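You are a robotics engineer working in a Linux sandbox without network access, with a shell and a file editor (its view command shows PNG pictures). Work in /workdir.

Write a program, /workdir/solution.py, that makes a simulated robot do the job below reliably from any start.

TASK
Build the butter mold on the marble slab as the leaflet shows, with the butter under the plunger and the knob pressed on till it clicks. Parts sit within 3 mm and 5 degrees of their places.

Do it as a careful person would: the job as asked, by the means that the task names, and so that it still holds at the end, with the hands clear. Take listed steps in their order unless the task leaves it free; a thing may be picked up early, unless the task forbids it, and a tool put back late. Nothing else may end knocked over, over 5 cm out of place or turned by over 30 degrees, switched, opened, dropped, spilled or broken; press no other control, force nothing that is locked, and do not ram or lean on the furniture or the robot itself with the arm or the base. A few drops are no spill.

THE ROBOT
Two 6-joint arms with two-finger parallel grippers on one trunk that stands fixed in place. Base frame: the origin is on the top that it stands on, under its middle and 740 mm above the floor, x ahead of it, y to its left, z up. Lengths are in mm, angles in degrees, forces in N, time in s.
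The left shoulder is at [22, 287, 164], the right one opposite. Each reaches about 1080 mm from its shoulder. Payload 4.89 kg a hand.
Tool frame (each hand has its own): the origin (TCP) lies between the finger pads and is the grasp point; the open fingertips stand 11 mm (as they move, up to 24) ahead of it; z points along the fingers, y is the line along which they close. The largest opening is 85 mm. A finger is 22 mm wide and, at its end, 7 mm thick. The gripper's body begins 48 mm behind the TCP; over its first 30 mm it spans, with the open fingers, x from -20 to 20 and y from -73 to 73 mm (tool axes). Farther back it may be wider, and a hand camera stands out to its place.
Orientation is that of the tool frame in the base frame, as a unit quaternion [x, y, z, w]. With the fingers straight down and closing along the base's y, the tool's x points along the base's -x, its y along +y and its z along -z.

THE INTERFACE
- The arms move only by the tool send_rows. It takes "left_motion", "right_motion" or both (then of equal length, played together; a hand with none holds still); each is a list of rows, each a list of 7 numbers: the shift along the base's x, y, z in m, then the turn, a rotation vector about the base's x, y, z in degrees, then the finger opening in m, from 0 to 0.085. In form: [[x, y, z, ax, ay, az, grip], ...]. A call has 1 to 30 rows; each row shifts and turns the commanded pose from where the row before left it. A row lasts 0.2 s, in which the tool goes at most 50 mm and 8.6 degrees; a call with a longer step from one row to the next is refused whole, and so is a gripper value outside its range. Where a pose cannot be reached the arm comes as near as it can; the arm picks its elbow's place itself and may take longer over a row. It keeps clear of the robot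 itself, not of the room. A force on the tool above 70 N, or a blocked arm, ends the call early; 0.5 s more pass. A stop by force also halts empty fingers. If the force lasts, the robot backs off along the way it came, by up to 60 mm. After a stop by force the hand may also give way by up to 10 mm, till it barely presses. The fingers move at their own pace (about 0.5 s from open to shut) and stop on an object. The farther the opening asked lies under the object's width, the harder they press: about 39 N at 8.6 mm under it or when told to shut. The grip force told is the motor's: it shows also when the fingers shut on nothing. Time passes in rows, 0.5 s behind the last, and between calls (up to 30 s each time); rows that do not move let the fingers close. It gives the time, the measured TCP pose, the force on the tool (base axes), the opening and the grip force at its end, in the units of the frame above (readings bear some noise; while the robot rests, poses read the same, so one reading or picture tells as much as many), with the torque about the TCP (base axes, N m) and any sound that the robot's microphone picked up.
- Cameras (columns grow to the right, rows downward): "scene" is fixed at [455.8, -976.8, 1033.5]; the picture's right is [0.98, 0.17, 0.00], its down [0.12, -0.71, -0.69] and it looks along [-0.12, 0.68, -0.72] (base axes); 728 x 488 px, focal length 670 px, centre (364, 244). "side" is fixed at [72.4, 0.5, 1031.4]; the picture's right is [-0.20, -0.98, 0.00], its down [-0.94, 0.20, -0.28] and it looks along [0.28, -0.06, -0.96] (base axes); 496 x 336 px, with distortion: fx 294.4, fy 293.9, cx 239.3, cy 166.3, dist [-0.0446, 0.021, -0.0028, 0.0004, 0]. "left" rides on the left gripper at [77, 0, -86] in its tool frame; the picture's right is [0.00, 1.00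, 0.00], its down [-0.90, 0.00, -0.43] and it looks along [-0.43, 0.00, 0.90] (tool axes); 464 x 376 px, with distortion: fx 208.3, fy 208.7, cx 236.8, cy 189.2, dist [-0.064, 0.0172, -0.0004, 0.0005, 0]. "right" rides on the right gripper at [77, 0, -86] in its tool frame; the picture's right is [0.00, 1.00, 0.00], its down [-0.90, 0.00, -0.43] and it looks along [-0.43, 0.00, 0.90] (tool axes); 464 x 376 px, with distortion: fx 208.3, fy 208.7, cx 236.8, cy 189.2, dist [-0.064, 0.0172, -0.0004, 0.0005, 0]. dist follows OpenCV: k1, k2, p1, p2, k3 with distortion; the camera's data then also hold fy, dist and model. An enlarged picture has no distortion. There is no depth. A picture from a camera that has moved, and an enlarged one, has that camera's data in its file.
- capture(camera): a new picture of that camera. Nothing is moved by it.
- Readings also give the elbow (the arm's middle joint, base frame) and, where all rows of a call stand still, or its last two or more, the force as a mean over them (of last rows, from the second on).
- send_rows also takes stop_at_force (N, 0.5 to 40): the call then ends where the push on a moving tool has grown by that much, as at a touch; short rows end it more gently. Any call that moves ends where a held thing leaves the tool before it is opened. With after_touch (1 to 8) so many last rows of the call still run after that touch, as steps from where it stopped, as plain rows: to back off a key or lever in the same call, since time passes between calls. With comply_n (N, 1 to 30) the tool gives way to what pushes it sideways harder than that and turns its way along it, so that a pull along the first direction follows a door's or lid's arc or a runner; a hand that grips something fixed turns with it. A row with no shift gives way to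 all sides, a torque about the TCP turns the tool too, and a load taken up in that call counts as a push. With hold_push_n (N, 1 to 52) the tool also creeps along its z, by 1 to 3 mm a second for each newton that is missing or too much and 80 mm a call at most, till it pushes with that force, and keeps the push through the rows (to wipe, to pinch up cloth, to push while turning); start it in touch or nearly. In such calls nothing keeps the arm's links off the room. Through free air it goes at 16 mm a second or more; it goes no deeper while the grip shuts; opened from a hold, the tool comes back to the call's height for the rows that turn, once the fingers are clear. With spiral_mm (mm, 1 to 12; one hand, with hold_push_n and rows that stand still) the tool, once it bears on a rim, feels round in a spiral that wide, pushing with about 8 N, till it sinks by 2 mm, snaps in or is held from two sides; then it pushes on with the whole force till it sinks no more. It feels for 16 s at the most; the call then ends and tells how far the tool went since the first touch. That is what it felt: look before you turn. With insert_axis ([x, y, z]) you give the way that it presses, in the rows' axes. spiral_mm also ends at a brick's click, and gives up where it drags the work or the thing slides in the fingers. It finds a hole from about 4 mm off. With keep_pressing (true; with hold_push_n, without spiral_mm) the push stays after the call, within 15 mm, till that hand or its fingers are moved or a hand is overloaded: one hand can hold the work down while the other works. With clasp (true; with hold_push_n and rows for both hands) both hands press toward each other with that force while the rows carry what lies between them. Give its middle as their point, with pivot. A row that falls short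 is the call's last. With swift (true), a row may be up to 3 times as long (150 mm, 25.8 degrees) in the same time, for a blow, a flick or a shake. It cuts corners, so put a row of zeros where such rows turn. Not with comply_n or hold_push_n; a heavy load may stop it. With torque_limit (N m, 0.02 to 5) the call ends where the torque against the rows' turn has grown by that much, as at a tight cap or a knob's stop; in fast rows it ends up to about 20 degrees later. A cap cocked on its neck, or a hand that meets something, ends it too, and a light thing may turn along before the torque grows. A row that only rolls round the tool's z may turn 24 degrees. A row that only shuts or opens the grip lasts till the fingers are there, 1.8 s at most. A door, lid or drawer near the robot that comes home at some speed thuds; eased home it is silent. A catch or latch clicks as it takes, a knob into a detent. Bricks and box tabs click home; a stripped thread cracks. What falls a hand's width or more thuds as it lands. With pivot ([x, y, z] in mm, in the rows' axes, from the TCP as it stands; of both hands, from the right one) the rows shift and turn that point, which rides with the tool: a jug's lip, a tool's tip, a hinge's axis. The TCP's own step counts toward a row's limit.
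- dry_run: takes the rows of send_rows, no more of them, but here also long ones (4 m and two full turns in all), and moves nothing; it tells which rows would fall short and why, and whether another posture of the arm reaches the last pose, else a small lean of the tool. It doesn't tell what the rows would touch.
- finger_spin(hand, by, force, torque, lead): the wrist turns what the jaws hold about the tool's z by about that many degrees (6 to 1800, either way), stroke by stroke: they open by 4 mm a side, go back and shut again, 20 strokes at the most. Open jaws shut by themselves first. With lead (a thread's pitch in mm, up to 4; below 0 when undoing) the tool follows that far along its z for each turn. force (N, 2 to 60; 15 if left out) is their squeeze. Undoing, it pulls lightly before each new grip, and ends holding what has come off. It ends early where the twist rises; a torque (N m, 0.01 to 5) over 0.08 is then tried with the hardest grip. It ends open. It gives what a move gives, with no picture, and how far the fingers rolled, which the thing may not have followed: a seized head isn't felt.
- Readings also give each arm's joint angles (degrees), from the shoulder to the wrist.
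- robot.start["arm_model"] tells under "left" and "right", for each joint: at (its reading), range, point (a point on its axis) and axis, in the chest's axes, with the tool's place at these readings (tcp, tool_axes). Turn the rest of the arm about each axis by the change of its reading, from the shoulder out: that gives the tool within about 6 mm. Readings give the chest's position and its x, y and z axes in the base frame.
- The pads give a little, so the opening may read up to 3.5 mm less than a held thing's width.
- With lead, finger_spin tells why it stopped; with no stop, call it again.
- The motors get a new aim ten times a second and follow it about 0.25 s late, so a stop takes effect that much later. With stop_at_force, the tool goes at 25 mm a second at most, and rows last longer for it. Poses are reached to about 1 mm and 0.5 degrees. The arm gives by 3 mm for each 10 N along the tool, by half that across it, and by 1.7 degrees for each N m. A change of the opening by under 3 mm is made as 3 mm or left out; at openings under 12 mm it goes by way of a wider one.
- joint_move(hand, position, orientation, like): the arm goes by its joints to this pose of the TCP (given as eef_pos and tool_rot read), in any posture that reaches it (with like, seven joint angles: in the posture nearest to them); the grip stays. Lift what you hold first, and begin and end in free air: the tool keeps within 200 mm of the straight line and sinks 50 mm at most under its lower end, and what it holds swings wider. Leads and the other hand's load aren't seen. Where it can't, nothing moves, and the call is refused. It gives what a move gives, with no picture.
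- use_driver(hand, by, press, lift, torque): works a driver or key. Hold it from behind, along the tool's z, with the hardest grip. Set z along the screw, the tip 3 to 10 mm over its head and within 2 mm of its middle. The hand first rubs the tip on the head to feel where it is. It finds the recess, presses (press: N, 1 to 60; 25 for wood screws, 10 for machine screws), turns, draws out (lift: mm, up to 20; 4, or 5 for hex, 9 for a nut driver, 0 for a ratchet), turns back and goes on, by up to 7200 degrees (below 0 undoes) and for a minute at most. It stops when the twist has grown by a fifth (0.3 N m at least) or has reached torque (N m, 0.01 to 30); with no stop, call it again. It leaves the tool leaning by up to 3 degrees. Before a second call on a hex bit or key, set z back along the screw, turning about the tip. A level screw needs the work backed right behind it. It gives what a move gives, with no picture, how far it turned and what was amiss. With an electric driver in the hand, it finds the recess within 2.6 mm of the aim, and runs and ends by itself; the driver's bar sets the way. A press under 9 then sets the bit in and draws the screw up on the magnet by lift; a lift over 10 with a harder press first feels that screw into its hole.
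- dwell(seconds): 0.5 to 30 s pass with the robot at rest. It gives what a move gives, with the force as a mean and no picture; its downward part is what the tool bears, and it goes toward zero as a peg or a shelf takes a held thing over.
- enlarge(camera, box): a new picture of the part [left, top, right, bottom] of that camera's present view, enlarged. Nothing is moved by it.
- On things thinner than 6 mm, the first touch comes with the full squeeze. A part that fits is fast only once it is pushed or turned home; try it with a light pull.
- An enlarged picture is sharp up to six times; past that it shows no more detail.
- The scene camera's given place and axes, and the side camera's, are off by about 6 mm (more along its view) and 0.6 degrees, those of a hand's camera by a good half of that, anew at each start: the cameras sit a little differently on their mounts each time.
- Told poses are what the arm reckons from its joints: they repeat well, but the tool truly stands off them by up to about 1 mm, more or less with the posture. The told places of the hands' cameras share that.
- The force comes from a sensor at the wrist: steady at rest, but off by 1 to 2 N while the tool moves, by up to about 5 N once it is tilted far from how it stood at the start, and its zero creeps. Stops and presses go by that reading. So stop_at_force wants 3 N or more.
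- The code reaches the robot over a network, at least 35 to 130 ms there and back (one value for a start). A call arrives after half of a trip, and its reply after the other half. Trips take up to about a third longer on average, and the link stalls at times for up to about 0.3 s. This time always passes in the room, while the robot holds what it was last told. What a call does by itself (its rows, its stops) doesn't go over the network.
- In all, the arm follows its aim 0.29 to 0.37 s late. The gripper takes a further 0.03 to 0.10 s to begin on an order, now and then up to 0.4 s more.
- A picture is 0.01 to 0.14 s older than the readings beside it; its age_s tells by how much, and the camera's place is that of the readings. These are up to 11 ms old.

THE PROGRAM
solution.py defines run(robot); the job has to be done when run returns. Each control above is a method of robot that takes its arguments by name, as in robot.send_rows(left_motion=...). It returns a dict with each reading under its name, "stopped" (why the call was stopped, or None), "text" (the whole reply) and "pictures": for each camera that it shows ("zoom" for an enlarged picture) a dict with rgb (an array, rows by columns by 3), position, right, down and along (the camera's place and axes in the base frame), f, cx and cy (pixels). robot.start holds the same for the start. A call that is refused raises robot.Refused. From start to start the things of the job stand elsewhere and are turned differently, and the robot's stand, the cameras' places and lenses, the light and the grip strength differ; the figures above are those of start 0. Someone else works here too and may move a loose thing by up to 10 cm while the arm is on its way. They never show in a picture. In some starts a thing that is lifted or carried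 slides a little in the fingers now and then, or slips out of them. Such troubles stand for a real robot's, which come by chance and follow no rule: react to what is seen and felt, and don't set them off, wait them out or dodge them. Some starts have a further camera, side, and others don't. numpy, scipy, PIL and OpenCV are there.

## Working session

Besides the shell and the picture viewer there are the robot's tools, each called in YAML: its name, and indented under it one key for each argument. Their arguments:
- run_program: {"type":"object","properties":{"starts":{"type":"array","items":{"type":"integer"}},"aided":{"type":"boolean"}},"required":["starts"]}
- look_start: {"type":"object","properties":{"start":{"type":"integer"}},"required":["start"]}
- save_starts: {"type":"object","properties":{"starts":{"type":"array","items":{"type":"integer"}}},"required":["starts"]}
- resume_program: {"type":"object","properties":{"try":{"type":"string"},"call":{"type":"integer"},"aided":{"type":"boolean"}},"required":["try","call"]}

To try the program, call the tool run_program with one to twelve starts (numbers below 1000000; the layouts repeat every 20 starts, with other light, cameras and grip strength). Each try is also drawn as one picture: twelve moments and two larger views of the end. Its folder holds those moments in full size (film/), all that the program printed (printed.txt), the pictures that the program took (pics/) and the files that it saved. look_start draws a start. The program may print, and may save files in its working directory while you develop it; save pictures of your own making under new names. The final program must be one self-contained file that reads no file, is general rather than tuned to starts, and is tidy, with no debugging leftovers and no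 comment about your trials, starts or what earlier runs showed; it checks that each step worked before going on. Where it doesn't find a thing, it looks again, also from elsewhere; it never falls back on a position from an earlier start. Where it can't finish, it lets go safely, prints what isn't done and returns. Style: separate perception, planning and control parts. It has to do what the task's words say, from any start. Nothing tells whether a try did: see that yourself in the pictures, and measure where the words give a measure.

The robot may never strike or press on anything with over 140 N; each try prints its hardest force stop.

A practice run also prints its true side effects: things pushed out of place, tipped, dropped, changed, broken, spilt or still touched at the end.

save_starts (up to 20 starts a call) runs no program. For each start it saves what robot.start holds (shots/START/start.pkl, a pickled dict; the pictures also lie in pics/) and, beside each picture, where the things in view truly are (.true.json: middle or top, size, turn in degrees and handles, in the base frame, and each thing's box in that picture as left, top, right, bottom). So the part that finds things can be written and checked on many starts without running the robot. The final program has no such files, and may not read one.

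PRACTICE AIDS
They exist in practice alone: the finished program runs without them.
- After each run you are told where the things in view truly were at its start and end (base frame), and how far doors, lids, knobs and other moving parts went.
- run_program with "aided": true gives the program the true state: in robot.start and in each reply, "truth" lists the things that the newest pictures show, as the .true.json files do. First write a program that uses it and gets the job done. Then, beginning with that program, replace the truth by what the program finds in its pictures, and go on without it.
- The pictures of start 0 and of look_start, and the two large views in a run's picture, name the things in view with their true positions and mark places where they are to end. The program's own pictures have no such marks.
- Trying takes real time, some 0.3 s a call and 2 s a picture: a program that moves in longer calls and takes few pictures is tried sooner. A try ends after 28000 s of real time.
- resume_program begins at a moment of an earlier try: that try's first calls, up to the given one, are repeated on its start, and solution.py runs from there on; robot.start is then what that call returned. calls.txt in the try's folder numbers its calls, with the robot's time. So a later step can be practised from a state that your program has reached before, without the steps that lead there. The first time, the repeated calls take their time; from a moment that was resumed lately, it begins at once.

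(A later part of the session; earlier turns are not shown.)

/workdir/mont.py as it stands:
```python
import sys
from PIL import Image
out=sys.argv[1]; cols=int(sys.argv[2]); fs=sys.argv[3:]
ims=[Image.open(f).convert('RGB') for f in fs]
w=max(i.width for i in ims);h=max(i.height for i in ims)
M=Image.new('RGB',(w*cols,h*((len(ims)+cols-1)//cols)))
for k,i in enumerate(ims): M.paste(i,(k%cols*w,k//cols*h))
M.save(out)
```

```bash
cd /workdir; cat src/00_head.py; cat dev/h2.py; ls dev; python3 mont.py /tmp/m.png 2 runs/025_start56/o001* runs/025_start56/o002*; grep -h "fit slab" runs/025_start5*/log.txt
```

```text
"""Builds the butter mold on the marble slab, in the order of the leaflet.

Parts of this file:
  geometry    rigid poses
  models      the shapes of the parts, the fixtures and the gripper, and the leaflet's steps
  perception  finds things in the hand cameras' pictures by colour, then fits their edges
  planning    arm kinematics, collision checks, routes, viewpoints, grasps and regrasps
  control     moves, grips and pictures
  job         picks, places and checks each part, and recovers where something went wrong

Lengths are in mm, angles in degrees, forces in N. A pose is a 4 x 4 matrix.
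"""
import contextlib
import functools
import itertools
from dataclasses import dataclass, field, replace

import cv2
import numpy as np
from scipy.spatial import ConvexHull
from scipy.spatial.transform import Rotation


class Trouble(Exception):
    """A step did not go as planned; it may be tried again after a fresh look."""


# ======================================================================================
# Geometry
# ======================================================================================

def pose(rotation=np.eye(3), position=(0, 0, 0)):
    matrix = np.eye(4)
    matrix[:3, :3], matrix[:3, 3] = rotation, position
    return matrix


def shift(x, y, z):
    return pose(position=(x, y, z))


def turn(axis, degrees):
    return pose(Rotation.from_euler(axis, degrees, degrees=True).as_matrix())


def twist(six):
    """The pose of a shift and a rotation vector."""
    return pose(Rotation.from_rotvec(six[3:], degrees=True).as_matrix(), six[:3])


def untwist(matrix):
    return np.r_[matrix[:3, 3], Rotation.from_matrix(matrix[:3, :3]).as_rotvec(degrees=True)]


def inverse(matrix):
    return pose(matrix[:3, :3].T, -matrix[:3, :3].T @ matrix[:3, 3])


def apply(matrix, points):
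    return np.asarray(points, float) @ matrix[:3, :3].T + matrix[:3, 3]


def length(vectors):
    return np.linalg.norm(vectors, axis=-1)


def unit(vectors):
    return vectors / np.maximum(length(vectors), 1e-9)[..., None]


def angle(a, b):
    return np.degrees(np.arccos(np.clip((unit(a) * unit(b)).sum(-1), -1, 1)))


def heading(matrix):
    return np.degrees(np.arctan2(matrix[1, 0], matrix[0, 0]))


def raised(matrix, height):
    return shift(0, 0, height) @ matrix


def line(start, end, step=8.0):
    """Poses from start to end; a degree of turn counts as three millimetres."""
    change = untwist(inverse(start) @ end)
    count = int(np.ceil(max(length(change[:3]), 3 * length(change[3:]), 1e-3) / step))
    return np.array([start @ twist(change * part) for part in np.linspace(0, 1, count + 1)])


UP = np.array([0.0, 0.0, 1.0])
DOWN = turn("y", 180)
ALL_TURNS = np.array([pose(matrix) for matrix in Rotation.random(3000, 0).as_matrix()])


import sys,pickle,glob,time,re,os; os.system('mkdir -p /tmp/sol; cat /workdir/src/[0-9]*.py > /tmp/sol/solution.py'); sys.path.insert(0,'/tmp/sol')
from solution import *
import solution as S
np.set_printoptions(precision=2,suppress=True,linewidth=170)
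SHAPES = {s.name: s for s in (LONG, SHORT, BUTTER, PLUNGER, YOKE, KNOB, SLAB, TRAY, RACK, LEAFLET, CAMERA_POST)}
def states(run): return sorted(glob.glob(f'/workdir/runs/{run}/state_*.pkl'),key=lambda f:int(f.split('_')[-1][:-4]))
def load(run,idx=-1):
    D=pickle.load(open(states(run)[idx],'rb')); sc=Scene(); every=[Thing(SHAPES[n],p) for n,p,_ in D['things']]
    sc.things=[t for t,e in zip(every,D['things']) if not e[2]]; sc.lost=[t for t in every if t not in sc.things]
    sc.built=[every[i] for i in D['built']]; sc.slab=next(t for t in every if t.shape is SLAB); sc.wall=D['wall']
    return sc
def put(thing,centre,ypr):
    thing.pose=shift(*centre)@pose(Rotation.from_euler('ZYX',ypr,degrees=True).as_matrix())@shift(*-thing.shape.centre)
def ypr(T): return Rotation.from_matrix(T[:3, :3]).as_euler('ZYX', degrees=True).round(1)
cal9.pkl
col0.py
col1.py
cols.pkl
dbg.py
dims.py
dims2.py
dims3.py
ed.py
exp2.py
exp3.py
exp4.py
exp5.py
exp6.py
exp7.py
exp8.py
exp9.py
fit0.py
gather1.py
gather2.py
h.py
h2.py
kin0.py
log.txt
mounts.pkl
selfc.py
show.py
t1.py
t10.py
t11.py
t12.py
t13.py
t14.py
t15.py
t2.py
t3.py
t4.py
t5.py
t6.py
t7.py
t8.py
t9.py
[  8     8]   fit slab 0.71 [245.5   7.3  14. ] [83.1  0.   0. ] # 1 0.5s spot
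[ 20    31]   fit slab 0.71 [245.5   7.3  14. ] [83.1  0.   0. ] # 2 0.5s spot
[  8     9]   fit slab 0.82 [338.   36.2  14. ] [93.  0.  0.] # 1 0.6s spot
[ 20    32]   fit slab 0.82 [337.9  36.2  14. ] [92.9  0.   0. ] # 2 0.5s spot
[  8     8]   fit slab 0.95 [261.7  76.3  14. ] [94.3  0.  -0. ] # 1 0.6s spot
[ 20    34]   fit slab 0.94 [261.7  76.3  14. ] [94.3  0.  -0. ] # 2 0.5s spot
[  8     8]   fit slab 0.85 [255.8  47.7  14. ] [103.   0.   0.] # 1 0.6s spot
[ 20    32]   fit slab 0.85 [255.9  47.7  14. ] [103.   0.   0.] # 2 0.5s spot
[  8     8]   fit slab 0.72 [260.5  71.   14. ] [87.5  0.   0. ] # 1 0.5s spot
[ 20    33]   fit slab 0.71 [260.5  71.1  14. ] [87.5  0.   0. ] # 2 0.5s spot
[  8     9]   fit slab 0.83 [272.7 -32.8  14. ] [79.5 -0.  -0. ] # 1 0.5s spot
[ 20    32]   fit slab 0.86 [272.7 -32.8  14. ] [79.5 -0.  -0. ] # 2 0.6s spot
[  8     9]   fit slab 0.72 [253.4  22.4  14. ] [83.2 -0.  -0. ] # 1 0.6s spot
[ 20    33]   fit slab 0.69 [253.4  22.4  14. ] [83.2 -0.  -0. ] # 2 0.5s spot
[  8     9]   fit slab 0.61 [265.3  69.2  14. ] [77.3  0.   0. ] # 1 0.5s spot
[ 20    35]   fit slab 0.61 [265.3  69.2  14. ] [77.3  0.   0. ] # 2 0.5s spot
[  8     9]   fit slab 0.91 [335.2 105.6  14. ] [90.5  0.  -0. ] # 1 0.6s spot
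[ 20    34]   fit slab 0.90 [335.1 105.6  14. ] [90.5  0.  -0. ] # 2 0.6s spot
[ 35    43]   fit slab 0.73 [260.   70.8  14. ] [78.5 -0.  -0. ] # 1 0.6s spot
[ 47    70]   fit slab 0.73 [259.9  70.9  14. ] [78.5 -0.  -0. ] # 2 0.6s spot
```

```bash
cd /workdir; ls runs/025_start56/pics | head -40; cat runs/025_start56/pics/$(ls runs/025_start56/pics | grep json | sed -n 5p); cat dev/h.py | head -60; grep -n "def screens" -A14 src/30_planning.py
```

```text
000_left.json
000_left.png
000_right.json
000_right.png
000_scene.json
000_scene.png
000_side.json
000_side.png
006_zoom.json
006_zoom.png
007_zoom.json
007_zoom.png
008_zoom.json
008_zoom.png
009_zoom.json
009_zoom.png
010_zoom.json
010_zoom.png
013_zoom.json
013_zoom.png
016_zoom.json
016_zoom.png
018_zoom.json
018_zoom.png
021_zoom.json
021_zoom.png
023_zoom.json
023_zoom.png
024_zoom.json
024_zoom.png
025_zoom.json
025_zoom.png
028_zoom.json
028_zoom.png
031_zoom.json
031_zoom.png
034_zoom.json
034_zoom.png
036_zoom.json
036_zoom.png
{"position": [224.2, -249.2, 435.8], "right": [0.0011, 1.0, 0.0003], "down": [0.9028, -0.0011, 0.43], "along": [0.43, -0.0003, -0.9028], "f": 196.4, "cx": 237.1, "cy": 190.8, "age_s": 0.08}import sys,pickle,glob,time; sys.path.insert(0,'/workdir')
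from solution import *
np.set_printoptions(precision=2,suppress=True,linewidth=170)
SH={'marble slab':SLAB,'long mold board':LONG,'short mold board':SHORT,'cold butter block':BUTTER,'butter plunger':PLUNGER,'mold yoke':YOKE,'plunger knob':KNOB,'green rack board':RACK,'green parts board':TRAY}
def files(pat='runs/00[78]_start*/D.pkl'): return sorted(glob.glob(pat),key=lambda f:int(f.split('start')[1].split('/')[0]))
def truth(D):
    out=[]
    for t in D['truth']:
        if t['name'] in SH: s=SH[t['name']]; th=Thing(t['name'],s,shift(*t['centre'])@turn('z',t['yaw'])@shift(*-s.centre)); th.tilt=t['tilt']; out.append(th)
        if 'leaflet' in t['name']: th=Thing('leaflet',LEAFLET,shift(t['centre'][0],t['centre'][1],0)@turn('z',t['yaw']+90)@shift(-96,0,0)); th.tilt=0; out.append(th)
    return out
def mk(D,k,mount=None):
    P=D[k]; h=P['hand']
    v=View(P,white_balance(D['wide_'+h]['rgb']),np.eye(4) if mount is None else mount[h],[Thing('g',gripper(85,False),P['tool']),Thing('g',gripper(85),P['other'])]); v.raw=P['rgb']; return v
def overlay(v,things,scenery=(),sc=1):
    im=cv2.resize(np.clip(v.rgb*1.2,0,255).astype(np.uint8),None,fx=sc,fy=sc,interpolation=cv2.INTER_CUBIC)
    for t in things:
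        m=match_edges(t,v,[o for o in scenery if o is not t],1.0)
        if m is None: continue
        good=(m.weights>.3)&(abs(m.offsets)<max(.7,1/v.scale(t.centre)))
        for p,g in zip(v.project(apply(t.pose,m.marks)),good): cv2.circle(im,tuple(((p+.5)*sc-.5).round().astype(int).tolist()),1 if sc>1 else 0,(0,255,255) if g else (255,0,255),-1 if sc>1 else 2)
    return im
def montage(ims,cols,out='/tmp/m.png'):
    h=max(i.shape[0] for i in ims); w=max(i.shape[1] for i in ims); M=np.zeros((h*((len(ims)+cols-1)//cols),w*cols,3),np.uint8)
    for n,i in enumerate(ims): M[n//cols*h:n//cols*h+i.shape[0],n%cols*w:n%cols*w+i.shape[1]]=i
    cv2.imwrite(out,M[...,::-1])
PAL=dict(light=(240,190,110),dark=(200,30,0),butter=(255,255,0),white=(255,255,255),green=(0,150,0),table=(70,70,90),black=(0,0,0))
def classes(v):
    im=np.zeros(v.rgb.shape,np.uint8)
    for k,m in v.masks.items(): im[m]=PAL[k]
    return im
160:def screens(stance, other):
161-    """The parts of the robot that may block the view of the stance's camera."""
162-    return [stance.fingers(with_housing=False), other.fingers()] + stance.limbs(6) + other.limbs(9)
163-
164-
165-class Space:
166-    """The free space of one arm among the things, beside the other arm in any of its stances."""
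167-
168-    def __init__(self, scene, stance, others, moved=None):
169-        """Moved maps things to poses at which they are to be thought of instead."""
170-        self.scene, self.stance, self.others = scene, stance, others
171-        self.things = [Thing(thing.shape, (moved or {}).get(thing, thing.pose))
172-                       for thing in scene.things if thing is not stance.load]
173-        self.things += [other.fingers() for other in others]
174-
```

```bash
cd /workdir; cat src/30_planning.py
```

```text
# ======================================================================================
# Planning
# ======================================================================================

HANDS = ("right", "left")
OTHER = {"right": "left", "left": "right"}
# The left arm is the mirror image of the right one.
MIRROR = {"right": np.array([1.0, 1.0, 1.0]), "left": np.array([1.0, -1.0, 1.0])}
SHOULDER = np.array([60.0, -420.0, 164.0])
UPPER_ARM, FOREARM, WRIST_SIDE, WRIST_AHEAD, HAND_LENGTH = 425, 392, 134, 100, 242
# Joint ranges, less a reserve and less the postures in which the wrist or the elbow is singular.
JOINT_RANGE = np.array([[-100, 120], [-85, 105], [15, 161], [-60, 267], [22, 158], [-170, 170]])
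LINK_RADII = np.array([75, 60, 60, 50, 55, 38, 40, 40, 40])
ALL_LINKS = np.arange(9)
WIDE_OPEN = 85.0
SELF_MARGIN = 37
MARGIN_BETWEEN_ARMS = 75
TRAVEL_MARGIN = 14
SLIDE_MARGIN = 12
TRAVEL_FLOOR = 62       # with the margin, this clears any loose part, wherever it has been put
MEETING_SPOTS = ((330, 0, 260), (270, 0, 230), (380, 0, 340))
REARED_JOINTS = np.array([25, -18, 72, 100, 90, 0])
HOME = {"right": shift(300, -250, 350) @ DOWN, "left": shift(300, 330, 350) @ DOWN}


def joints_for(hand, tools):
    """Inverse kinematics in the arm's usual posture; NaN where a pose is out of reach."""
    x, _, z, tcp = (np.reshape(tools, (-1, 4, 4))[:, :3] * MIRROR[hand][:, None]).transpose(2, 0, 1)
    wrist = tcp - HAND_LENGTH * z - SHOULDER
    with np.errstate(invalid="ignore"):
        pan = np.arctan2(wrist[:, 1], wrist[:, 0]) - np.arcsin(WRIST_SIDE / length(wrist[:, :2]))
        out = np.c_[np.cos(pan), np.sin(pan), 0 * pan]
        side = np.cross(UP, out)
        ahead = unit(np.cross(z, side))
        far, high = ((wrist - WRIST_AHEAD * ahead) * out).sum(1), (wrist - WRIST_AHEAD * ahead) @ UP
        elbow = np.arccos((far ** 2 + high ** 2 - UPPER_ARM ** 2 - FOREARM ** 2)
                          / (2 * UPPER_ARM * FOREARM))
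    lift = np.arctan2(far, high) - np.arctan2(FOREARM * np.sin(elbow),
                                              UPPER_ARM + FOREARM * np.cos(elbow))
    pitch = lift + elbow + np.arctan2(ahead @ UP, (ahead * out).sum(1))
    swing = np.radians(angle(z, side))
    roll = np.arctan2((np.cross(-ahead, x) * z).sum(1), -(ahead * x).sum(1))
    return np.degrees(np.c_[pan, lift, elbow, pitch, swing, roll])


def arm_at(hand, joints):
    """Forward kinematics: the tool poses, and both ends of each link's capsule."""
    pan, lift, elbow, pitch, swing, roll = np.radians(np.reshape(joints, (-1, 6))).T[..., None]
    out = np.c_[np.cos(pan), np.sin(pan), 0 * pan]
    side = np.cross(UP, out)
    upper, fore, ahead = (np.sin(a) * out + np.cos(a) * UP
                          for a in (lift, lift + elbow, lift + elbow - pitch + np.pi / 2))
    z = np.cos(swing) * side - np.sin(swing) * np.cross(ahead, side)
    x = -np.cos(roll) * ahead - np.sin(roll) * np.cross(z, ahead)
    shoulder = SHOULDER + 0 * out
    bend = shoulder + UPPER_ARM * upper + 7 * side
    end = bend + FOREARM * fore
    wrist = end + (WRIST_SIDE - 7) * side + WRIST_AHEAD * ahead
    links = np.array([
        (shoulder - 160 * UP, shoulder - 100 * UP), (shoulder - 100 * UP, shoulder + 20 * UP),
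        (shoulder + 38 * side, shoulder + 158 * side),
        (shoulder + 138 * side, shoulder + 138 * side + 400 * upper),
        (bend + 10 * side, bend + 140 * side), (bend, end), (end - 20 * side, end + 120 * side),
        (wrist - 110 * ahead, wrist + 10 * ahead), (wrist - 20 * z, wrist + 100 * z)])
    x, z, tcp = (vector * MIRROR[hand] for vector in (x, z, wrist + HAND_LENGTH * z))
    tools = np.tile(np.eye(4), (len(x), 1, 1))
    tools[:, :3] = np.stack([x, np.cross(z, x), z, tcp], 2)
    return tools, links.transpose(2, 0, 1, 3) * MIRROR[hand]


def in_range(joints):
    return np.all((joints > JOINT_RANGE[:, 0]) & (joints < JOINT_RANGE[:, 1]), axis=-1)


def carried(tools, points):
    """The points of the tool frame at each of the tool poses."""
    return points @ tools[:, :3, :3].transpose(0, 2, 1) + tools[:, None, :3, 3]


def link_balls(links, which):
    """Balls that fill the chosen links: their centres and radii."""
    parts = np.linspace(0, 1, 9)[:, None]
    centres = links[:, which, None, 0] * (1 - parts) + links[:, which, None, 1] * parts
    return centres.reshape(len(links), -1, 3), np.repeat(LINK_RADII[which], len(parts))


def hand_balls(tools, opening):
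    """Balls that fill the gripper: their centres and radii."""
    half, tip = opening / 2, fingertip_reach(opening)
    balls = np.array([(0, 0, -120, 42), (0, 0, -90, 42), (82, 0, -99, 20), (55, 0, -108, 16),
                      (0, 0, -55, 24), (-47, 0, -103, 16)]
                     + [ball for s in (1, -1) for ball in (
                         (0, s * (40 + half / 4), -58, 23), (0, s * (half + 10), tip - 38, 17),
                         (0, s * (half + 6), tip - 11, 12))])
    return carried(tools, balls[:, :3]), balls[:, 3]


def joined(*groups):
    return np.concatenate([g[0] for g in groups], 1), np.concatenate([g[1] for g in groups])


def gap_to_links(balls, links, which):
    """For each posture, the least gap between the balls and the chosen links."""
    start = links[:, None, which, 0]
    axis = links[:, None, which, 1] - start
    offset = balls[0][:, :, None] - start
    along = ((offset * axis).sum(-1) / (axis * axis).sum(-1)).clip(0, 1)
    gaps = length(offset - along[..., None] * axis) - balls[1][:, None] - LINK_RADII[which]
    return gaps.min((1, 2))


def reachable(hand, tools, opening):
    """Which tool poses the arm can take without coming near itself."""
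    joints = joints_for(hand, tools)
    good = in_range(joints)
    if good.any():
        tools, links = arm_at(hand, joints[good])
        fist = hand_balls(tools, opening)
        good[good] = np.minimum.reduce([
            gap_to_links(joined(link_balls(links, [6, 7, 8]), fist), links, [0, 1, 2, 3]),
            gap_to_links(link_balls(links, [5]), links, [0, 1, 2]),
            gap_to_links(fist, links, [5])]) > SELF_MARGIN
    return good


@dataclass
class Stance:
    """A hand's pose and opening, and the thing it holds with that thing's pose in the tool."""
    hand: str
    tool: np.ndarray
    opening: float
    load: Thing = None
    hold: np.ndarray = field(default_factory=lambda: np.eye(4))

    def fingers(self, with_housing=True):
        return Thing(gripper(round(self.opening), with_housing), self.tool)

    def links(self):
        return arm_at(self.hand, joints_for(self.hand, self.tool))[1]

    def limbs(self, count):
        """The arm's first links as things that hide what lies behind them."""
        things = []
        for (start, end), radius in zip(self.links[0, :count], LINK_RADII):
            along = Rotation.align_vectors([end - start], [UP])[0].as_matrix()
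            things.append(Thing(rod(radius, round(length(end - start))), pose(along, start)))
        return things


def resting(hand):
    return Stance(hand, HOME[hand], WIDE_OPEN)


def reared(hand):
    """The arm drawn up high, which lets the other one work close to its base."""
    return Stance(hand, arm_at(hand, REARED_JOINTS)[0][0], WIDE_OPEN)


def screens(stance, other):
    """The parts of the robot that may block the view of the stance's camera."""
    return [stance.fingers(with_housing=False), other.fingers()] + stance.limbs(6) + other.limbs(9)


class Space:
    """The free space of one arm among the things, beside the other arm in any of its stances."""

    def __init__(self, scene, stance, others, moved=None):
        """Moved maps things to poses at which they are to be thought of instead."""
        self.scene, self.stance, self.others = scene, stance, others
        self.things = [Thing(thing.shape, (moved or {}).get(thing, thing.pose))
                       for thing in scene.things if thing is not stance.load]
        self.things += [other.fingers() for other in others]

    def room(self, points, horizon, floor=0):
        """How far the points are from the floor, the wall and the things."""
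        distances = [thing.distance(points, horizon) for thing in self.things]
        return np.min(distances + [points[:, 2] - floor, self.scene.wall - points[:, 0]], axis=0)

    def clears(self, tools, skin, margin, floor):
        return all(self.room(carried(some, skin).reshape(-1, 3), margin + 1, floor).min() >= margin
                   for some in np.array_split(tools, len(tools) // 8 + 1))

    def fits(self, tools, margin, floor=0):
        """Whether the arm can take all these poses, the gripper keeping the margin."""
        hand, opening = self.stance.hand, self.stance.opening
        tools = np.reshape(tools, (-1, 4, 4))
        joints = joints_for(hand, tools)
        if not reachable(hand, tools, opening).all() or np.any(abs(np.diff(joints, axis=0)) > 30):
            return False
        links = arm_at(hand, joints)[1]
        arm = link_balls(links, ALL_LINKS[2:])
        for other in self.others:
            if gap_to_links(arm, other.links, ALL_LINKS).min() < MARGIN_BETWEEN_ARMS or min(
                    gap_to_links(hand_balls(tools, opening), other.links, ALL_LINKS).min(),
                    gap_to_links(hand_balls(other.tool[None], other.opening), links, ALL_LINKS).min()
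            ) < SELF_MARGIN:
                return False
        if np.any(self.room(arm[0].reshape(-1, 3), 80) < np.tile(arm[1], len(tools)) + 18):
            return False
        return self.clears(tools, gripper(round(opening)).skin, margin, floor)

    def is_open(self, tools, margin=TRAVEL_MARGIN):
        """Whether hand and load can travel through these poses, high over all loose parts."""
        tools, stance = np.reshape(tools, (-1, 4, 4)), self.stance
        if not self.fits(tools, margin, TRAVEL_FLOOR):
            return False
        if stance.load is None:
            return True
        skin = apply(stance.hold, stance.load.shape.skin)
        balls = carried(tools, skin[::5]), np.zeros(len(skin[::5]))
        own = arm_at(stance.hand, joints_for(stance.hand, tools))[1]
        gaps = [gap_to_links(balls, other.links, ALL_LINKS).min() for other in self.others]
        return (min(gap_to_links(balls, own, ALL_LINKS[:7]).min(), *gaps) > 15
                and self.clears(tools, skin, margin + SLIDE_MARGIN, TRAVEL_FLOOR - SLIDE_MARGIN))

    def leg(self, start, end):
        """A free way between two poses: straight if it can be, else along the joints."""
        hand = self.stance.hand
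        first, last = joints_for(hand, [start, end])
        count = int(max(abs(last - first).max() / 2.5, length(end[:3, 3] - start[:3, 3]) / 15)) + 2
        parts = np.linspace(0, 1, count)[:, None]
        by_joints = arm_at(hand, first + (last - first) * parts)[0]
        straight = by_joints.copy()
        straight[:, :3, 3] = start[:3, 3] + (end[:3, 3] - start[:3, 3]) * parts
        for way in (straight, by_joints):
            if self.is_open(way[1:], TRAVEL_MARGIN - 4):
                return way
        return None

    def route(self, goal):
        """A list of legs to the goal, or None."""
        hand, start = self.stance.hand, self.stance.tool
        if not self.is_open(goal, TRAVEL_MARGIN - 4):
            return None
        detours = [[]]
        for rise in (40, 90, 150):
            top = max(start[2, 3], goal[2, 3]) + rise - 40
            over = [raised(end, max(top - end[2, 3], rise / 2)) for end in (start, goal)]
            detours += [over[:1], over[1:], over]
        nearby = arm_at(hand, self.scene.chance.normal(
            joints_for(hand, [start, goal]).mean(0), [18, 15, 18, 20, 15, 10], (60, 6)))[0]
        detours += [[HOME[hand]], [raised(start, 60), HOME[hand]]] + [[via] for via in nearby]
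        detours += [[raised(start, 60), via, raised(goal, 60)] for via in nearby]
        for vias in detours:
            if not all(self.is_open(via) for via in vias):
                continue
            stops = [start, *vias, goal]
            legs = list(itertools.takewhile(lambda way: way is not None,
                                            map(self.leg, stops, stops[1:])))
            if len(legs) == len(stops) - 1:
                return legs
        return None

    def way_out(self, directions, least, margin):
        """Where a straight way, along the first direction that does, is in the open; or None."""
        stance = self.stance
        for direction in directions:
            ends = np.array([shift(*(distance * direction)) @ stance.tool
                             for distance in range(least, least + 150, 12)])
            ends = ends[reachable(stance.hand, ends, stance.opening)]
            end = next(filter(self.is_open, ends), None)
            if end is None or not self.fits(line(stance.tool, end), margin):
                continue
            if stance.load is None or direction is UP or self.clears(
                    line(stance.tool, end)[1:], apply(stance.hold, stance.load.shape.skin), 0, 0):
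                return end
        return None

    def sees(self, tool, points):
        """The share of the points that nothing hides from the camera at this tool pose."""
        robot = screens(Stance(self.stance.hand, tool, self.stance.opening), self.others[0])
        return 1 - np.any([thing.hides(points, (tool @ CAMERA)[:3, 3], -0.5)
                           for thing in self.things + robot], axis=0).mean()


def bearing(azimuth, slant):
    """The direction that leans by slant from straight up toward the azimuth."""
    return (turn("z", azimuth) @ turn("y", slant))[:3, 2]


def viewpoints(target, direction, distance):
    """Tool poses whose camera looks at the target from that direction, past the fingers."""
    toward = Rotation.align_vectors([direction], [UP])[0].as_matrix()
    aim = pose(toward, target + distance * direction)
    return np.array([aim @ turn("z", roll) @ DOWN @ turn("y", dip) @ shift(*-CAMERA[:3, 3])
                     for dip in (8, 0) for roll in range(0, 360, 30)])


def sides_to_inspect(earlier):
    """Options for a view of a lying part, from another side than the earlier directions."""
    sides = [(slant, bearing(azimuth, slant)) for azimuth in range(0, 360, 30) for slant in (17, 32)]
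    return [(abs(slant - 32) / 20 + sum(max(0, 45 - angle(side, seen)) for seen in earlier) / 8,
             side, 250) for slant, side in sides]


def sides_to_observe(closing):
    """Options for a flat view of a part in the other hand, whose fingers close along that line."""
    return [(abs(slant - 55) / 15 + 1 - abs(bearing(azimuth, 90) @ closing) + farther / 40,
             bearing(azimuth, slant), 260 + farther)
            for azimuth in range(0, 360, 20) for slant in (40, 55, 65) for farther in (0, 60)]


def plan_view(space, target, options, watch=None):
    """A route to the best viewpoint among options of (cost, direction, distance), or None.

    The points to watch should be in plain sight, and a short way for the joints is preferred.
    """
    stance = space.stance
    watch = target[None] if watch is None else watch
    tools = np.concatenate([viewpoints(target, *option[1:]) for option in options])
    costs = np.repeat([option[0] for option in options], len(tools) // len(options))
    travel = abs(joints_for(stance.hand, tools) - joints_for(stance.hand, stance.tool))
    costs = costs + travel @ [1, 1, 1, 1, 1, 0.5] / 150 + angle(tools[:, :3, 2], -UP) / 60
    usable = np.flatnonzero(in_range(joints_for(stance.hand, tools)))
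    usable = usable[reachable(stance.hand, tools[usable], stance.opening)]
    ranked = []
    for index in usable[space.scene.cheapest(costs[usable], 400)]:
        if len(ranked) >= 4 and costs[index] > sorted(ranked)[0][0]:
            break
        if space.is_open(tools[index]):
            ranked.append((costs[index] + 8 * (1 - space.sees(tools[index], watch)), index))
    for _, index in sorted(ranked)[:6]:
        legs = space.route(tools[index])
        if legs:
            return legs
    return None


@dataclass
class Access:
    """How a hand comes at a part, to take it or to leave it, while the other hand stands by.

    With the fingers at the opening, it moves straight between outside and the tool pose;
    with the part in its fingers, straight between the tool pose and above.
    """
    tool: np.ndarray
    opening: float
    other: Stance
    outside: np.ndarray
    above: np.ndarray = None


def slants_from_base(stance):
    """Directions that lead up and away from the arm's own base."""
    x, y, _ = stance.tool[:3, 3] - SHOULDER * MIRROR[stance.hand]
    return [bearing(np.degrees(np.arctan2(y, x)) + off, slant)
            for slant in (35, 60) for off in (0, 50, -50)]


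def approach(scene, stance, other, margin):
    """How the open fingers get round the load at the stance, or away from it; or None."""
    place = {stance.load: stance.tool @ stance.hold}
    for play in (20, 13, 8):
        opening = min(stance.opening + play, WIDE_OPEN)
        space = Space(scene, Stance(stance.hand, stance.tool, opening), [other], place)
        if space.fits(stance.tool, margin):
            outside = space.way_out([-stance.tool[:3, 2], UP, *slants_from_base(stance)], 45, margin)
            if outside is not None:
                return Access(stance.tool, opening, other, outside)
    return None


def access(scene, stance, other, directions, rise, margin):
    """The approach at the stance, and the load's way out along one of the directions; or None."""
    way = approach(scene, stance, other, margin)
    above = way and Space(scene, stance, [other]).way_out(directions, rise, margin)
    return None if above is None else replace(way, above=above)


def strain(hand, tools):
    """A cost for each tool pose: it grows with the lean and near the ends of the joints' ranges."""
    joints, lean = joints_for(hand, tools), angle(tools[:, :3, 2], -UP)
    reserve = np.minimum(joints - JOINT_RANGE[:, 0], JOINT_RANGE[:, 1] - joints).min(1)
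    cost = lean / 30 + (20 - reserve).clip(min=0) / 6 + abs(joints[:, 5]) / 300
    usable = in_range(joints) & (lean < 100)
    usable[usable] = reachable(hand, tools[usable], 40)
    return np.where(usable, cost, np.inf)


@dataclass
class Goal:
    """The poses of which a part is to get one, on a straight way down from entry above it.

    The fingers stay above the brim; where they have to, they let the part fall the rest.
    """
    poses: np.ndarray
    entry: float
    brim: float = 0.0

    def release(self, target, stance):
        """The stance in which the hand lets its load go."""
        tool = target @ inverse(stance.hold)
        lowest = apply(tool, gripper(round(stance.opening)).corners)[:, 2].min()
        return replace(stance, tool=raised(tool, max(0, self.brim - lowest)))

    def strains(self, hand, grip_tools):
        """For each grip, the least strain with which the hand could place the part."""
        tools = (self.poses @ grip_tools[:, None]).reshape(-1, 4, 4)
        return strain(hand, tools).reshape(len(grip_tools), -1).min(1)


def seating(scene, step):
    seat = scene.seat(step)
    brim = seat[2, 3] + step.entry + 2 if step.shape is BUTTER else 0
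    return Goal(seat @ step.shape.symmetries, step.entry, brim)


def free_spots(scene, part):
    """The roomiest spots on the table and the tray that lie apart and near the slab."""
    spots = [(x, y, 0) for x in range(160, 480, 20) for y in range(-380, 400, 20)]
    for tray in scene.loose(TRAY):
        spots += list(apply(tray.pose, [(x, y, 8) for x in (-40, 0, 40) for y in (10, 40)]))
    spots = np.array(spots, float)
    room = np.min([thing.distance(spots + 2 * UP, 150) for thing in scene.things
                   if thing is not part and thing.shape is not TRAY], axis=0)
    for tray in scene.loose(TRAY):
        room = np.where(spots[:, 2] < 4, np.minimum(room, tray.distance(spots, 150)), room)
    chosen = []
    for index in np.argsort(length(spots - scene.slab.centre) / 8 - room.clip(max=110)):
        if room[index] > 35 and all(length(spots[index] - spot) > 70 for spot in chosen):
            chosen.append(spots[index])
    return chosen[:7]


def parking(scene, part, rest):
    """The goal of laying the part down on a free spot, in that way of resting."""
    shape, others = part.shape, [thing for thing in scene.things if thing is not part]
    lying = [shift(*spot) @ turn("z", yaw) @ shape.grounded(rest)
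             for spot in free_spots(scene, part) for yaw in range(0, 360, 30)]
    clear = [place for place in lying if all(
        thing.distance(apply(raised(place, 9), shape.skin), 9).min() > 8 for thing in others)]
    return Goal((np.reshape(clear, (-1, 1, 4, 4)) @ shape.symmetries).reshape(-1, 4, 4), 5)


@dataclass
class Handover:
    """The taker's stance, and how the fingers of each hand get round the part or away from it."""
    taker: Stance
    giving: Access
    taking: Access


@dataclass
class Delivery:
    """How a held part gets to its target: through the handovers, then by the access."""
    target: np.ndarray
    way: Access
    handovers: tuple = ()


def plan_placing(scene, stance, goal):
    """The delivery of the held part to the cheapest of the goal's poses; or None."""
    for index in scene.cheapest(strain(stance.hand, goal.poses @ inverse(stance.hold)), 12):
        target = goal.poses[index]
        way = access(scene, goal.release(target, stance), resting(OTHER[stance.hand]), [UP],
                     round(goal.entry) + 20, 1.5)
        if way:
            return Delivery(target, way)
    return None


def holding(hand, part, grip):
    return Stance(hand, part.pose @ grip.tool, grip.width, part, inverse(grip.tool))


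@functools.lru_cache(maxsize=None)
def fists_on(shape):
    """For each of the shape's grips, the centres of the open gripper's balls."""
    return np.concatenate([hand_balls(grip.tool[None], grip.width + 10)[0] for grip in shape.grips])


def plan_meeting(scene, giver, taker):
    """The handover at a place in the air where both hands can hold the part; or None."""
    middle = shift(*-giver.load.shape.centre)
    places = np.concatenate([shift(*spot) @ ALL_TURNS @ middle for spot in MEETING_SPOTS])
    costs = sum(strain(stance.hand, places @ inverse(stance.hold)) for stance in (giver, taker))
    for index in scene.cheapest(costs, 20):
        one, two = (replace(stance, tool=places[index] @ inverse(stance.hold))
                    for stance in (giver, taker))
        taking = approach(scene, two, one, 3)
        giving = taking and approach(scene, one, two, 3)
        if giving and all(Space(scene, stance, [resting(OTHER[stance.hand])]).is_open(stance.tool)
                          for stance in (one, two)):
            return Handover(two, giving, taking)
    return None


def plan_delivery(scene, giver, goal, handovers):
    """The delivery of the held part with so many changes of hands; or None."""
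    if not handovers:
        return plan_placing(scene, giver, goal)
    shape, hand = giver.load.shape, OTHER[giver.hand]
    centres, radii = hand_balls(inverse(giver.hold)[None], giver.opening + 10)
    gaps = (length(fists_on(shape)[:, :, None] - centres) - radii - radii[:, None]).min((1, 2))
    costs = np.where(gaps > 0, shape.grip_costs + (10 - gaps).clip(min=0) / 3, np.inf)
    if handovers == 1:
        indices = scene.cheapest(costs + goal.strains(hand, shape.grip_tools), 40)
    else:
        indices = scene.cheapest(costs, 150)[::5]
    for index in indices:
        taker = holding(hand, giver.load, shape.grips[index])
        rest = plan_delivery(scene, taker, goal, handovers - 1)
        first = rest and plan_meeting(scene, giver, taker)
        if first:
            return replace(rest, handovers=(first, *rest.handovers))
    return None


def finger_room(scene, part, tool, width):
    """How far the fingers, a little open round the part, are from the other things."""
    points = apply(tool, gripper(round(width) + 8, False).skin)
    return min(thing.distance(points, 10).min() for thing in scene.things if thing is not part)


def pickings(scene, parts, goal=None):
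    """The stances in which a hand can take one of the parts, with their accesses, cheapest first.

    With a goal, only those from which the hand may reach that too.
    """
    stances, costs = [], []
    for hand, part in itertools.product(HANDS, parts):
        shape = part.shape
        stances += [holding(hand, part, grip) for grip in shape.grips]
        costs += list(strain(hand, part.pose @ shape.grip_tools) + shape.grip_costs
                      + length(part.centre - HOME[hand][:3, 3]) / 200
                      + (goal.strains(hand, shape.grip_tools) if goal else 0))
    ranked = [stances[index] for index in scene.cheapest(np.array(costs))]
    roomy = (stance for stance in ranked if stance.fingers().corners[:, 2].min() > 0.5
             and finger_room(scene, stance.load, stance.tool, stance.opening) > 1)
    for stand_by, some in zip((resting, reared), itertools.tee(roomy)):
        for stance in some:
            way = access(scene, stance, stand_by(OTHER[stance.hand]),
                         [UP, *slants_from_base(stance)], 30, 1)
            if way:
                yield stance, way


def plan_pick(scene, parts, goal):
    """The stance, the access and the delivery that bring one of the parts to the goal; or None."""
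    for handovers, count in ((0, 40), (1, 12), (2, 3)):
        for stance, way in itertools.islice(pickings(scene, parts, None if handovers else goal), count):
            delivery = plan_delivery(scene, stance, goal, handovers)
            if delivery:
                return stance, way, delivery
    return None


def plan_touch(scene, part, opening, leans, travel=np.zeros(3)):
    """The access with which fingertips stand on the part's top and can then travel; or None.

    Gives the hand too. Fingers that are apart should stand in line with the part's length.
    """
    plumb = part.centre + np.arange(80, -30, -0.25)[:, None] * UP
    top = plumb[np.argmax(part.distance(plumb, 1) <= 0)]
    ways = [grip for yaw in range(0, 180, 15) for grip in grips(opening, top, 0, leans, turn("z", yaw))]
    tools = np.array([grip.tool for grip in ways])
    extra = [grip.cost for grip in ways] - abs(tools[:, :3, 1] @ part.pose[:3, 0]) * opening / 5
    costs = np.array([strain(hand, tools) + strain(hand, shift(*travel) @ tools) + extra
                      for hand in HANDS])
    for side, index in zip(*np.unravel_index(scene.cheapest(costs.ravel(), 150), costs.shape)):
        hand, tool = HANDS[side], tools[index]
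        stance, other = Stance(hand, raised(tool, 3), opening), resting(OTHER[hand])
        space = Space(scene, stance, [other])
        if space.fits(line(stance.tool, shift(*travel) @ stance.tool), 0.5):
            outside = space.way_out([UP, *slants_from_base(stance)], 20, 0.5)
            if outside is not None:
                return hand, Access(tool, opening, other, outside)
    return None


def drags_into_the_clear(scene, part):
    """Level ways for a hemmed-in part, first those that leave the most room for a grip."""
    shape, others = part.shape, [thing for thing in scene.things if thing is not part]
    tools = part.pose @ shape.grip_tools
    upright = [index for index in np.argsort(angle(tools[:, :3, 2], -UP) / 5 + shape.grip_costs)
               if apply(tools[index], gripper(shape.grips[index].width).corners)[:, 2].min() > 0][:24]

    def room(travel):
        points = apply(raised(part.pose, 2.5), shape.skin) + travel
        return min(thing.distance(points, 3).min() for thing in others)

    def merit(travel):
        moved = shift(*travel) @ tools[upright]
        strains = np.min([strain(hand, moved) for hand in HANDS], axis=0).clip(max=12)
        rooms = [finger_room(scene, part, tool, shape.grips[index].width)
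                 for tool, index in zip(moved, upright)]
        return (max(np.clip(rooms, -8, 8) - strains) - length(travel) / 50
                - length(part.centre + travel - scene.slab.centre) / 150)

    least, travels = min(0, room(0)) - 1, []
    for azimuth in heading(part.pose) + np.arange(0, 360, 22.5):
        steps = np.arange(5, 141, 5)[:, None] * bearing(azimuth, 90)
        travels += list(itertools.takewhile(lambda travel: room(travel) > least, steps))[1::3]
    return sorted(travels, key=merit, reverse=True)
```

save_starts:
  starts: [40,41,42,43,44,45,46,47,48,49,50,51,52,53,54,55,56,57,58,59]

```text
shots/40: start.pkl, pics/000_scene.true.json, pics/000_right.true.json, pics/000_left.true.json, pics/000_side.true.json
shots/41: start.pkl, pics/000_scene.true.json, pics/000_right.true.json, pics/000_left.true.json, pics/000_side.true.json
shots/42: start.pkl, pics/000_scene.true.json, pics/000_right.true.json, pics/000_left.true.json, pics/000_side.true.json
shots/43: start.pkl, pics/000_scene.true.json, pics/000_right.true.json, pics/000_left.true.json, pics/000_side.true.json
shots/44: start.pkl, pics/000_scene.true.json, pics/000_right.true.json, pics/000_left.true.json, pics/000_side.true.json
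shots/45: start.pkl, pics/000_scene.true.json, pics/000_right.true.json, pics/000_left.true.json, pics/000_side.true.json
shots/46: start.pkl, pics/000_scene.true.json, pics/000_right.true.json, pics/000_left.true.json, pics/000_side.true.json
shots/47: start.pkl, pics/000_scene.true.json, pics/000_right.true.json, pics/000_left.true.json, pics/000_side.true.json
shots/48: start.pkl, pics/000_scene.true.json, pics/000_right.true.json, pics/000_left.true.json, pics/000_side.true.json
shots/49: start.pkl, pics/000_scene.true.json, pics/000_right.true.json, pics/000_left.true.json, pics/000_side.true.json
shots/50: start.pkl, pics/000_scene.true.json, pics/000_right.true.json, pics/000_left.true.json, pics/000_side.true.json
shots/51: start.pkl, pics/000_scene.true.json, pics/000_right.true.json, pics/000_left.true.json, pics/000_side.true.json
shots/52: start.pkl, pics/000_scene.true.json, pics/000_right.true.json, pics/000_left.true.json, pics/000_side.true.json
shots/53: start.pkl, pics/000_scene.true.json, pics/000_right.true.json, pics/000_left.true.json, pics/000_side.true.json
shots/54: start.pkl, pics/000_scene.true.json, pics/000_right.true.json, pics/000_left.true.json, pics/000_side.true.json
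shots/55: start.pkl, pics/000_scene.true.json, pics/000_right.true.json, pics/000_left.true.json, pics/000_side.true.json
shots/56: start.pkl, pics/000_scene.true.json, pics/000_right.true.json, pics/000_left.true.json, pics/000_side.true.json
shots/57: start.pkl, pics/000_scene.true.json, pics/000_right.true.json, pics/000_left.true.json, pics/000_side.true.json
shots/58: start.pkl, pics/000_scene.true.json, pics/000_right.true.json, pics/000_left.true.json, pics/000_side.true.json
shots/59: start.pkl, pics/000_scene.true.json, pics/000_right.true.json, pics/000_left.true.json, pics/000_side.true.json
```

```bash
cd /workdir; ls runs; cat runs/025_start59/log.txt | head -60 | cut -c1-260
```

```text
002_start0
003_start9
004_start0
005_start9
006_start7
007_start20
007_start24
007_start28
007_start37
008_start21
008_start22
008_start23
008_start25
008_start26
008_start29
008_start30
008_start31
008_start33
008_start35
008_start36
008_start39
010_start25
011_start25
012_start25
013_start25
014_start25
015_start25
016_start25
017_start25
018_start25
019_start40
019_start41
019_start42
019_start43
019_start44
019_start45
019_start46
019_start47
019_start48
019_start49
020_start41
021_start41
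022_start45
023_start45
024_start41
025_start50
025_start51
025_start52
025_start53
025_start54
025_start55
025_start56
025_start57
025_start58
025_start59
[  2     1]       >> send_rows stopped in row 2 (left hand): the arm was blocked (hand on something outside); the commanded pose is now the measured one []
[  3     4] Trying again: the left hand was stopped on its way.
[  5     5]       >> send_rows stopped in row 2 (left hand): the arm was blocked (hand on something outside); the commanded pose is now the measured one []
[  6     7] Trying again: the left hand was stopped on its way.
[  8     9]       >> send_rows stopped in row 2 (left hand): the arm was blocked (hand on something outside); the commanded pose is now the measured one []
[  9    11] Trying again: the left hand was stopped on its way.
[ 11    12]       >> send_rows stopped in row 2 (left hand): the arm was blocked (hand on something outside); the commanded pose is now the measured one []
[ 12    15] Trying again: the left hand was stopped on its way.
[ 14    16]       >> send_rows stopped in row 2 (left hand): the arm was blocked (hand on something outside); the commanded pose is now the measured one []
[ 15    18] Trying again: the left hand was stopped on its way.
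[ 17    20]       >> send_rows stopped in row 2 (left hand): the arm was blocked (hand on something outside); the commanded pose is now the measured one []
[ 18    22] Trying again: the left hand was stopped on its way.
[ 20    23]       >> send_rows stopped in row 3 (left hand): the arm was blocked (hand on something outside); the commanded pose is now the measured one []
[ 21    26] Trying again: the left hand was stopped on its way.
[ 23    27]       >> send_rows stopped in row 2 (left hand): the arm was blocked (hand on something outside); the commanded pose is now the measured one []
[ 24    29] Trying again: the left hand was stopped on its way.
[ 26    31]       >> send_rows stopped in row 5 (left hand): the arm was blocked (hand on something outside); the commanded pose is now the measured one []
[ 27    34] Trying again: the left hand was stopped on its way.
[ 35    43]   fit slab 0.73 [260.   70.8  14. ] [78.5 -0.  -0. ] # 1 0.6s spot
[ 47    70]   fit slab 0.73 [259.9  70.9  14. ] [78.5 -0.  -0. ] # 2 0.6s spot
[ 60    99]   fit long board 0.90 [378.3 352.2  36.6] [97.7 -0.  -0.3] # 3 0.5s spot
[ 61    99]   fit long board 0.95 [271.  337.8  36.1] [97.7 -0.1 -0.1] # 4 0.5s spot
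[ 63    99]   fit long board 0.91 [378.4 352.2  36.5] [97.7 -0.  -0.3] # 5 0.5s spot
[ 65    99]   fit short board 0.33 [178.5 -63.3  58. ] [ 14.9  76.2 -32.3] # 6 0.7s spot
[ 66    99]   fit short board 0.81 [217.  330.5  39.9] [97.7 -0.1  0.6] # 7 0.3s spot
[ 67    99]   fit short board 0.55 [325.  345.1  40. ] [97.7 -0.1 -0.1] # 8 0.6s spot
[ 68    99]   fit short board 0.64 [216.7 330.6  39.9] [98.  10.7  1.6] # 9 0.7s spot
[ 69    99]   fit short board 0.53 [324.9 345.1  40.2] [97.7 -0.1 -0.1] # 10 0.5s spot
[ 71    99]   fit short board 0.39 [174.3 -80.9  58. ] [ 23.2  67.8 101.3] # 11 0.6s spot
[ 72    99]   fit short board 0.58 [324.9 345.1  40.1] [97.7 -0.1 -0.1] # 12 0.9s spot
[ 74    99]   fit butter 0.96 [ 382.7 -132.1   21.5] [85.4 -1.3  1.6] # 13 0.4s spot
[ 76    99]   fit plunger 0.25 [ 122.6 -542.8   23.8] [177.4  -3.5 111.4] # 14 0.5s spot
[ 77    99]   fit plunger 0.92 [ 384.4 -286.5   40.1] [24.5  0.  -0. ] # 15 0.5s spot
[ 79    99]   fit yoke 0.90 [ 164.7 -239.4   12.3] [ 71.4  -1.7 -11.9] # 16 0.5s spot
[ 80    99]   fit yoke 0.16 [ 190.9 -103.7   72. ] [ 88.9  84.5 -72.6] # 17 0.4s spot
[ 82    99]   fit knob 0.92 [183.  -73.6  23.3] [-34.4  16.9  40.6] # 18 0.3s spot
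[ 84    99]   fit rack 0.65 [297.8 341.4  10. ] [97.7 -0.  -0. ] # 19 1.2s spot
[ 85    99]   fit rack 0.61 [ 294.2 -208.1   10. ] [82.  0.  0.] # 20 0.7s spot
[ 87    99]   fit tray 0.90 [ 292.4 -216.7    9. ] [-98.  -0.  -0.] # 21 0.7s spot
[ 87    99] STATE 0 built
[ 89    99] plan_pick ('left', 'long board', array([378., 352.,  59.]), 'lean', 0, 'open', 30, '', 'handovers', 0, 'seat lean', 0) 0.3s
[ 93   130]   fit long board 0.89 [377.7 352.   36.5] [97.7  0.1  0. ] # 22 0.9s locate
[ 93   130] plan_pick ('left', 'long board', array([378., 352.,  59.]), 'lean', 0, 'open', 30, '', 'handovers', 0, 'seat lean', 0) 0.1s
[ 94   134]   fingers left 30 gap 30.4 N 0.0
[ 97   142]   fit long board 0.95 [377.6 352.8  36.6] [97.7 -0.2  0. ] # 23 0.1s confirm_unmoved
[ 98   146]   feel left free left [-0.58  0.98  0.35] F [0.  0.1 0.7] 
[ 99   147]   fingers left 0 gap 9.9 N 44.2
[105   171]   measure long board 0.85 off [-0.08 -0.61 65.58 -0.39 -0.38 -0.42] # 24 0.6s 
[106   175]   feel left free left [ 0.57 -0.86 -0.16] F [0.  0.4 0.1] 
[108   175]   measure long board 0.87 off [-1.05 -0.68 12.07 -0.26 -0.26 -0.16] # 25 0.5s 
[109   177]   feel left free left [ 0.39 -1.44  0.04] F [0.3 0.2 0.4] 
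[110   179]   feel left stop left [ 0.31 -0.35 -7.46] F [ 0.1 -0.1 -0.2] 
[111   181]   ease left [233.6  84.8  70.5] F [-0.6  1.6  7.9] 
[112   182]   feel left stop left [ 0.1   0.   -1.96] F [-0.3  0.4  2.4] 
[113   184]   fingers left 30 gap 29.9 N 0.1
[116   186]   measure long board 0.93 off [-0.57 -0.92  0.08 -0.76  0.03 -0.02] # 26 0.5s 
[116   186] STATE 1 built
[126   215]   fit long board 0.93 [270.5 337.5  37. ] [97.7 -0.  -0.1] # 27 0.9s locate
[126   215] plan_pick ('left', 'long board', array([270., 338.,  60.]), 'lean', 0, 'open', 30, '', 'handovers', 0, 'seat lean', 0) 0.2s
[127   218]   fingers left 30 gap 30.4 N 0.0
```

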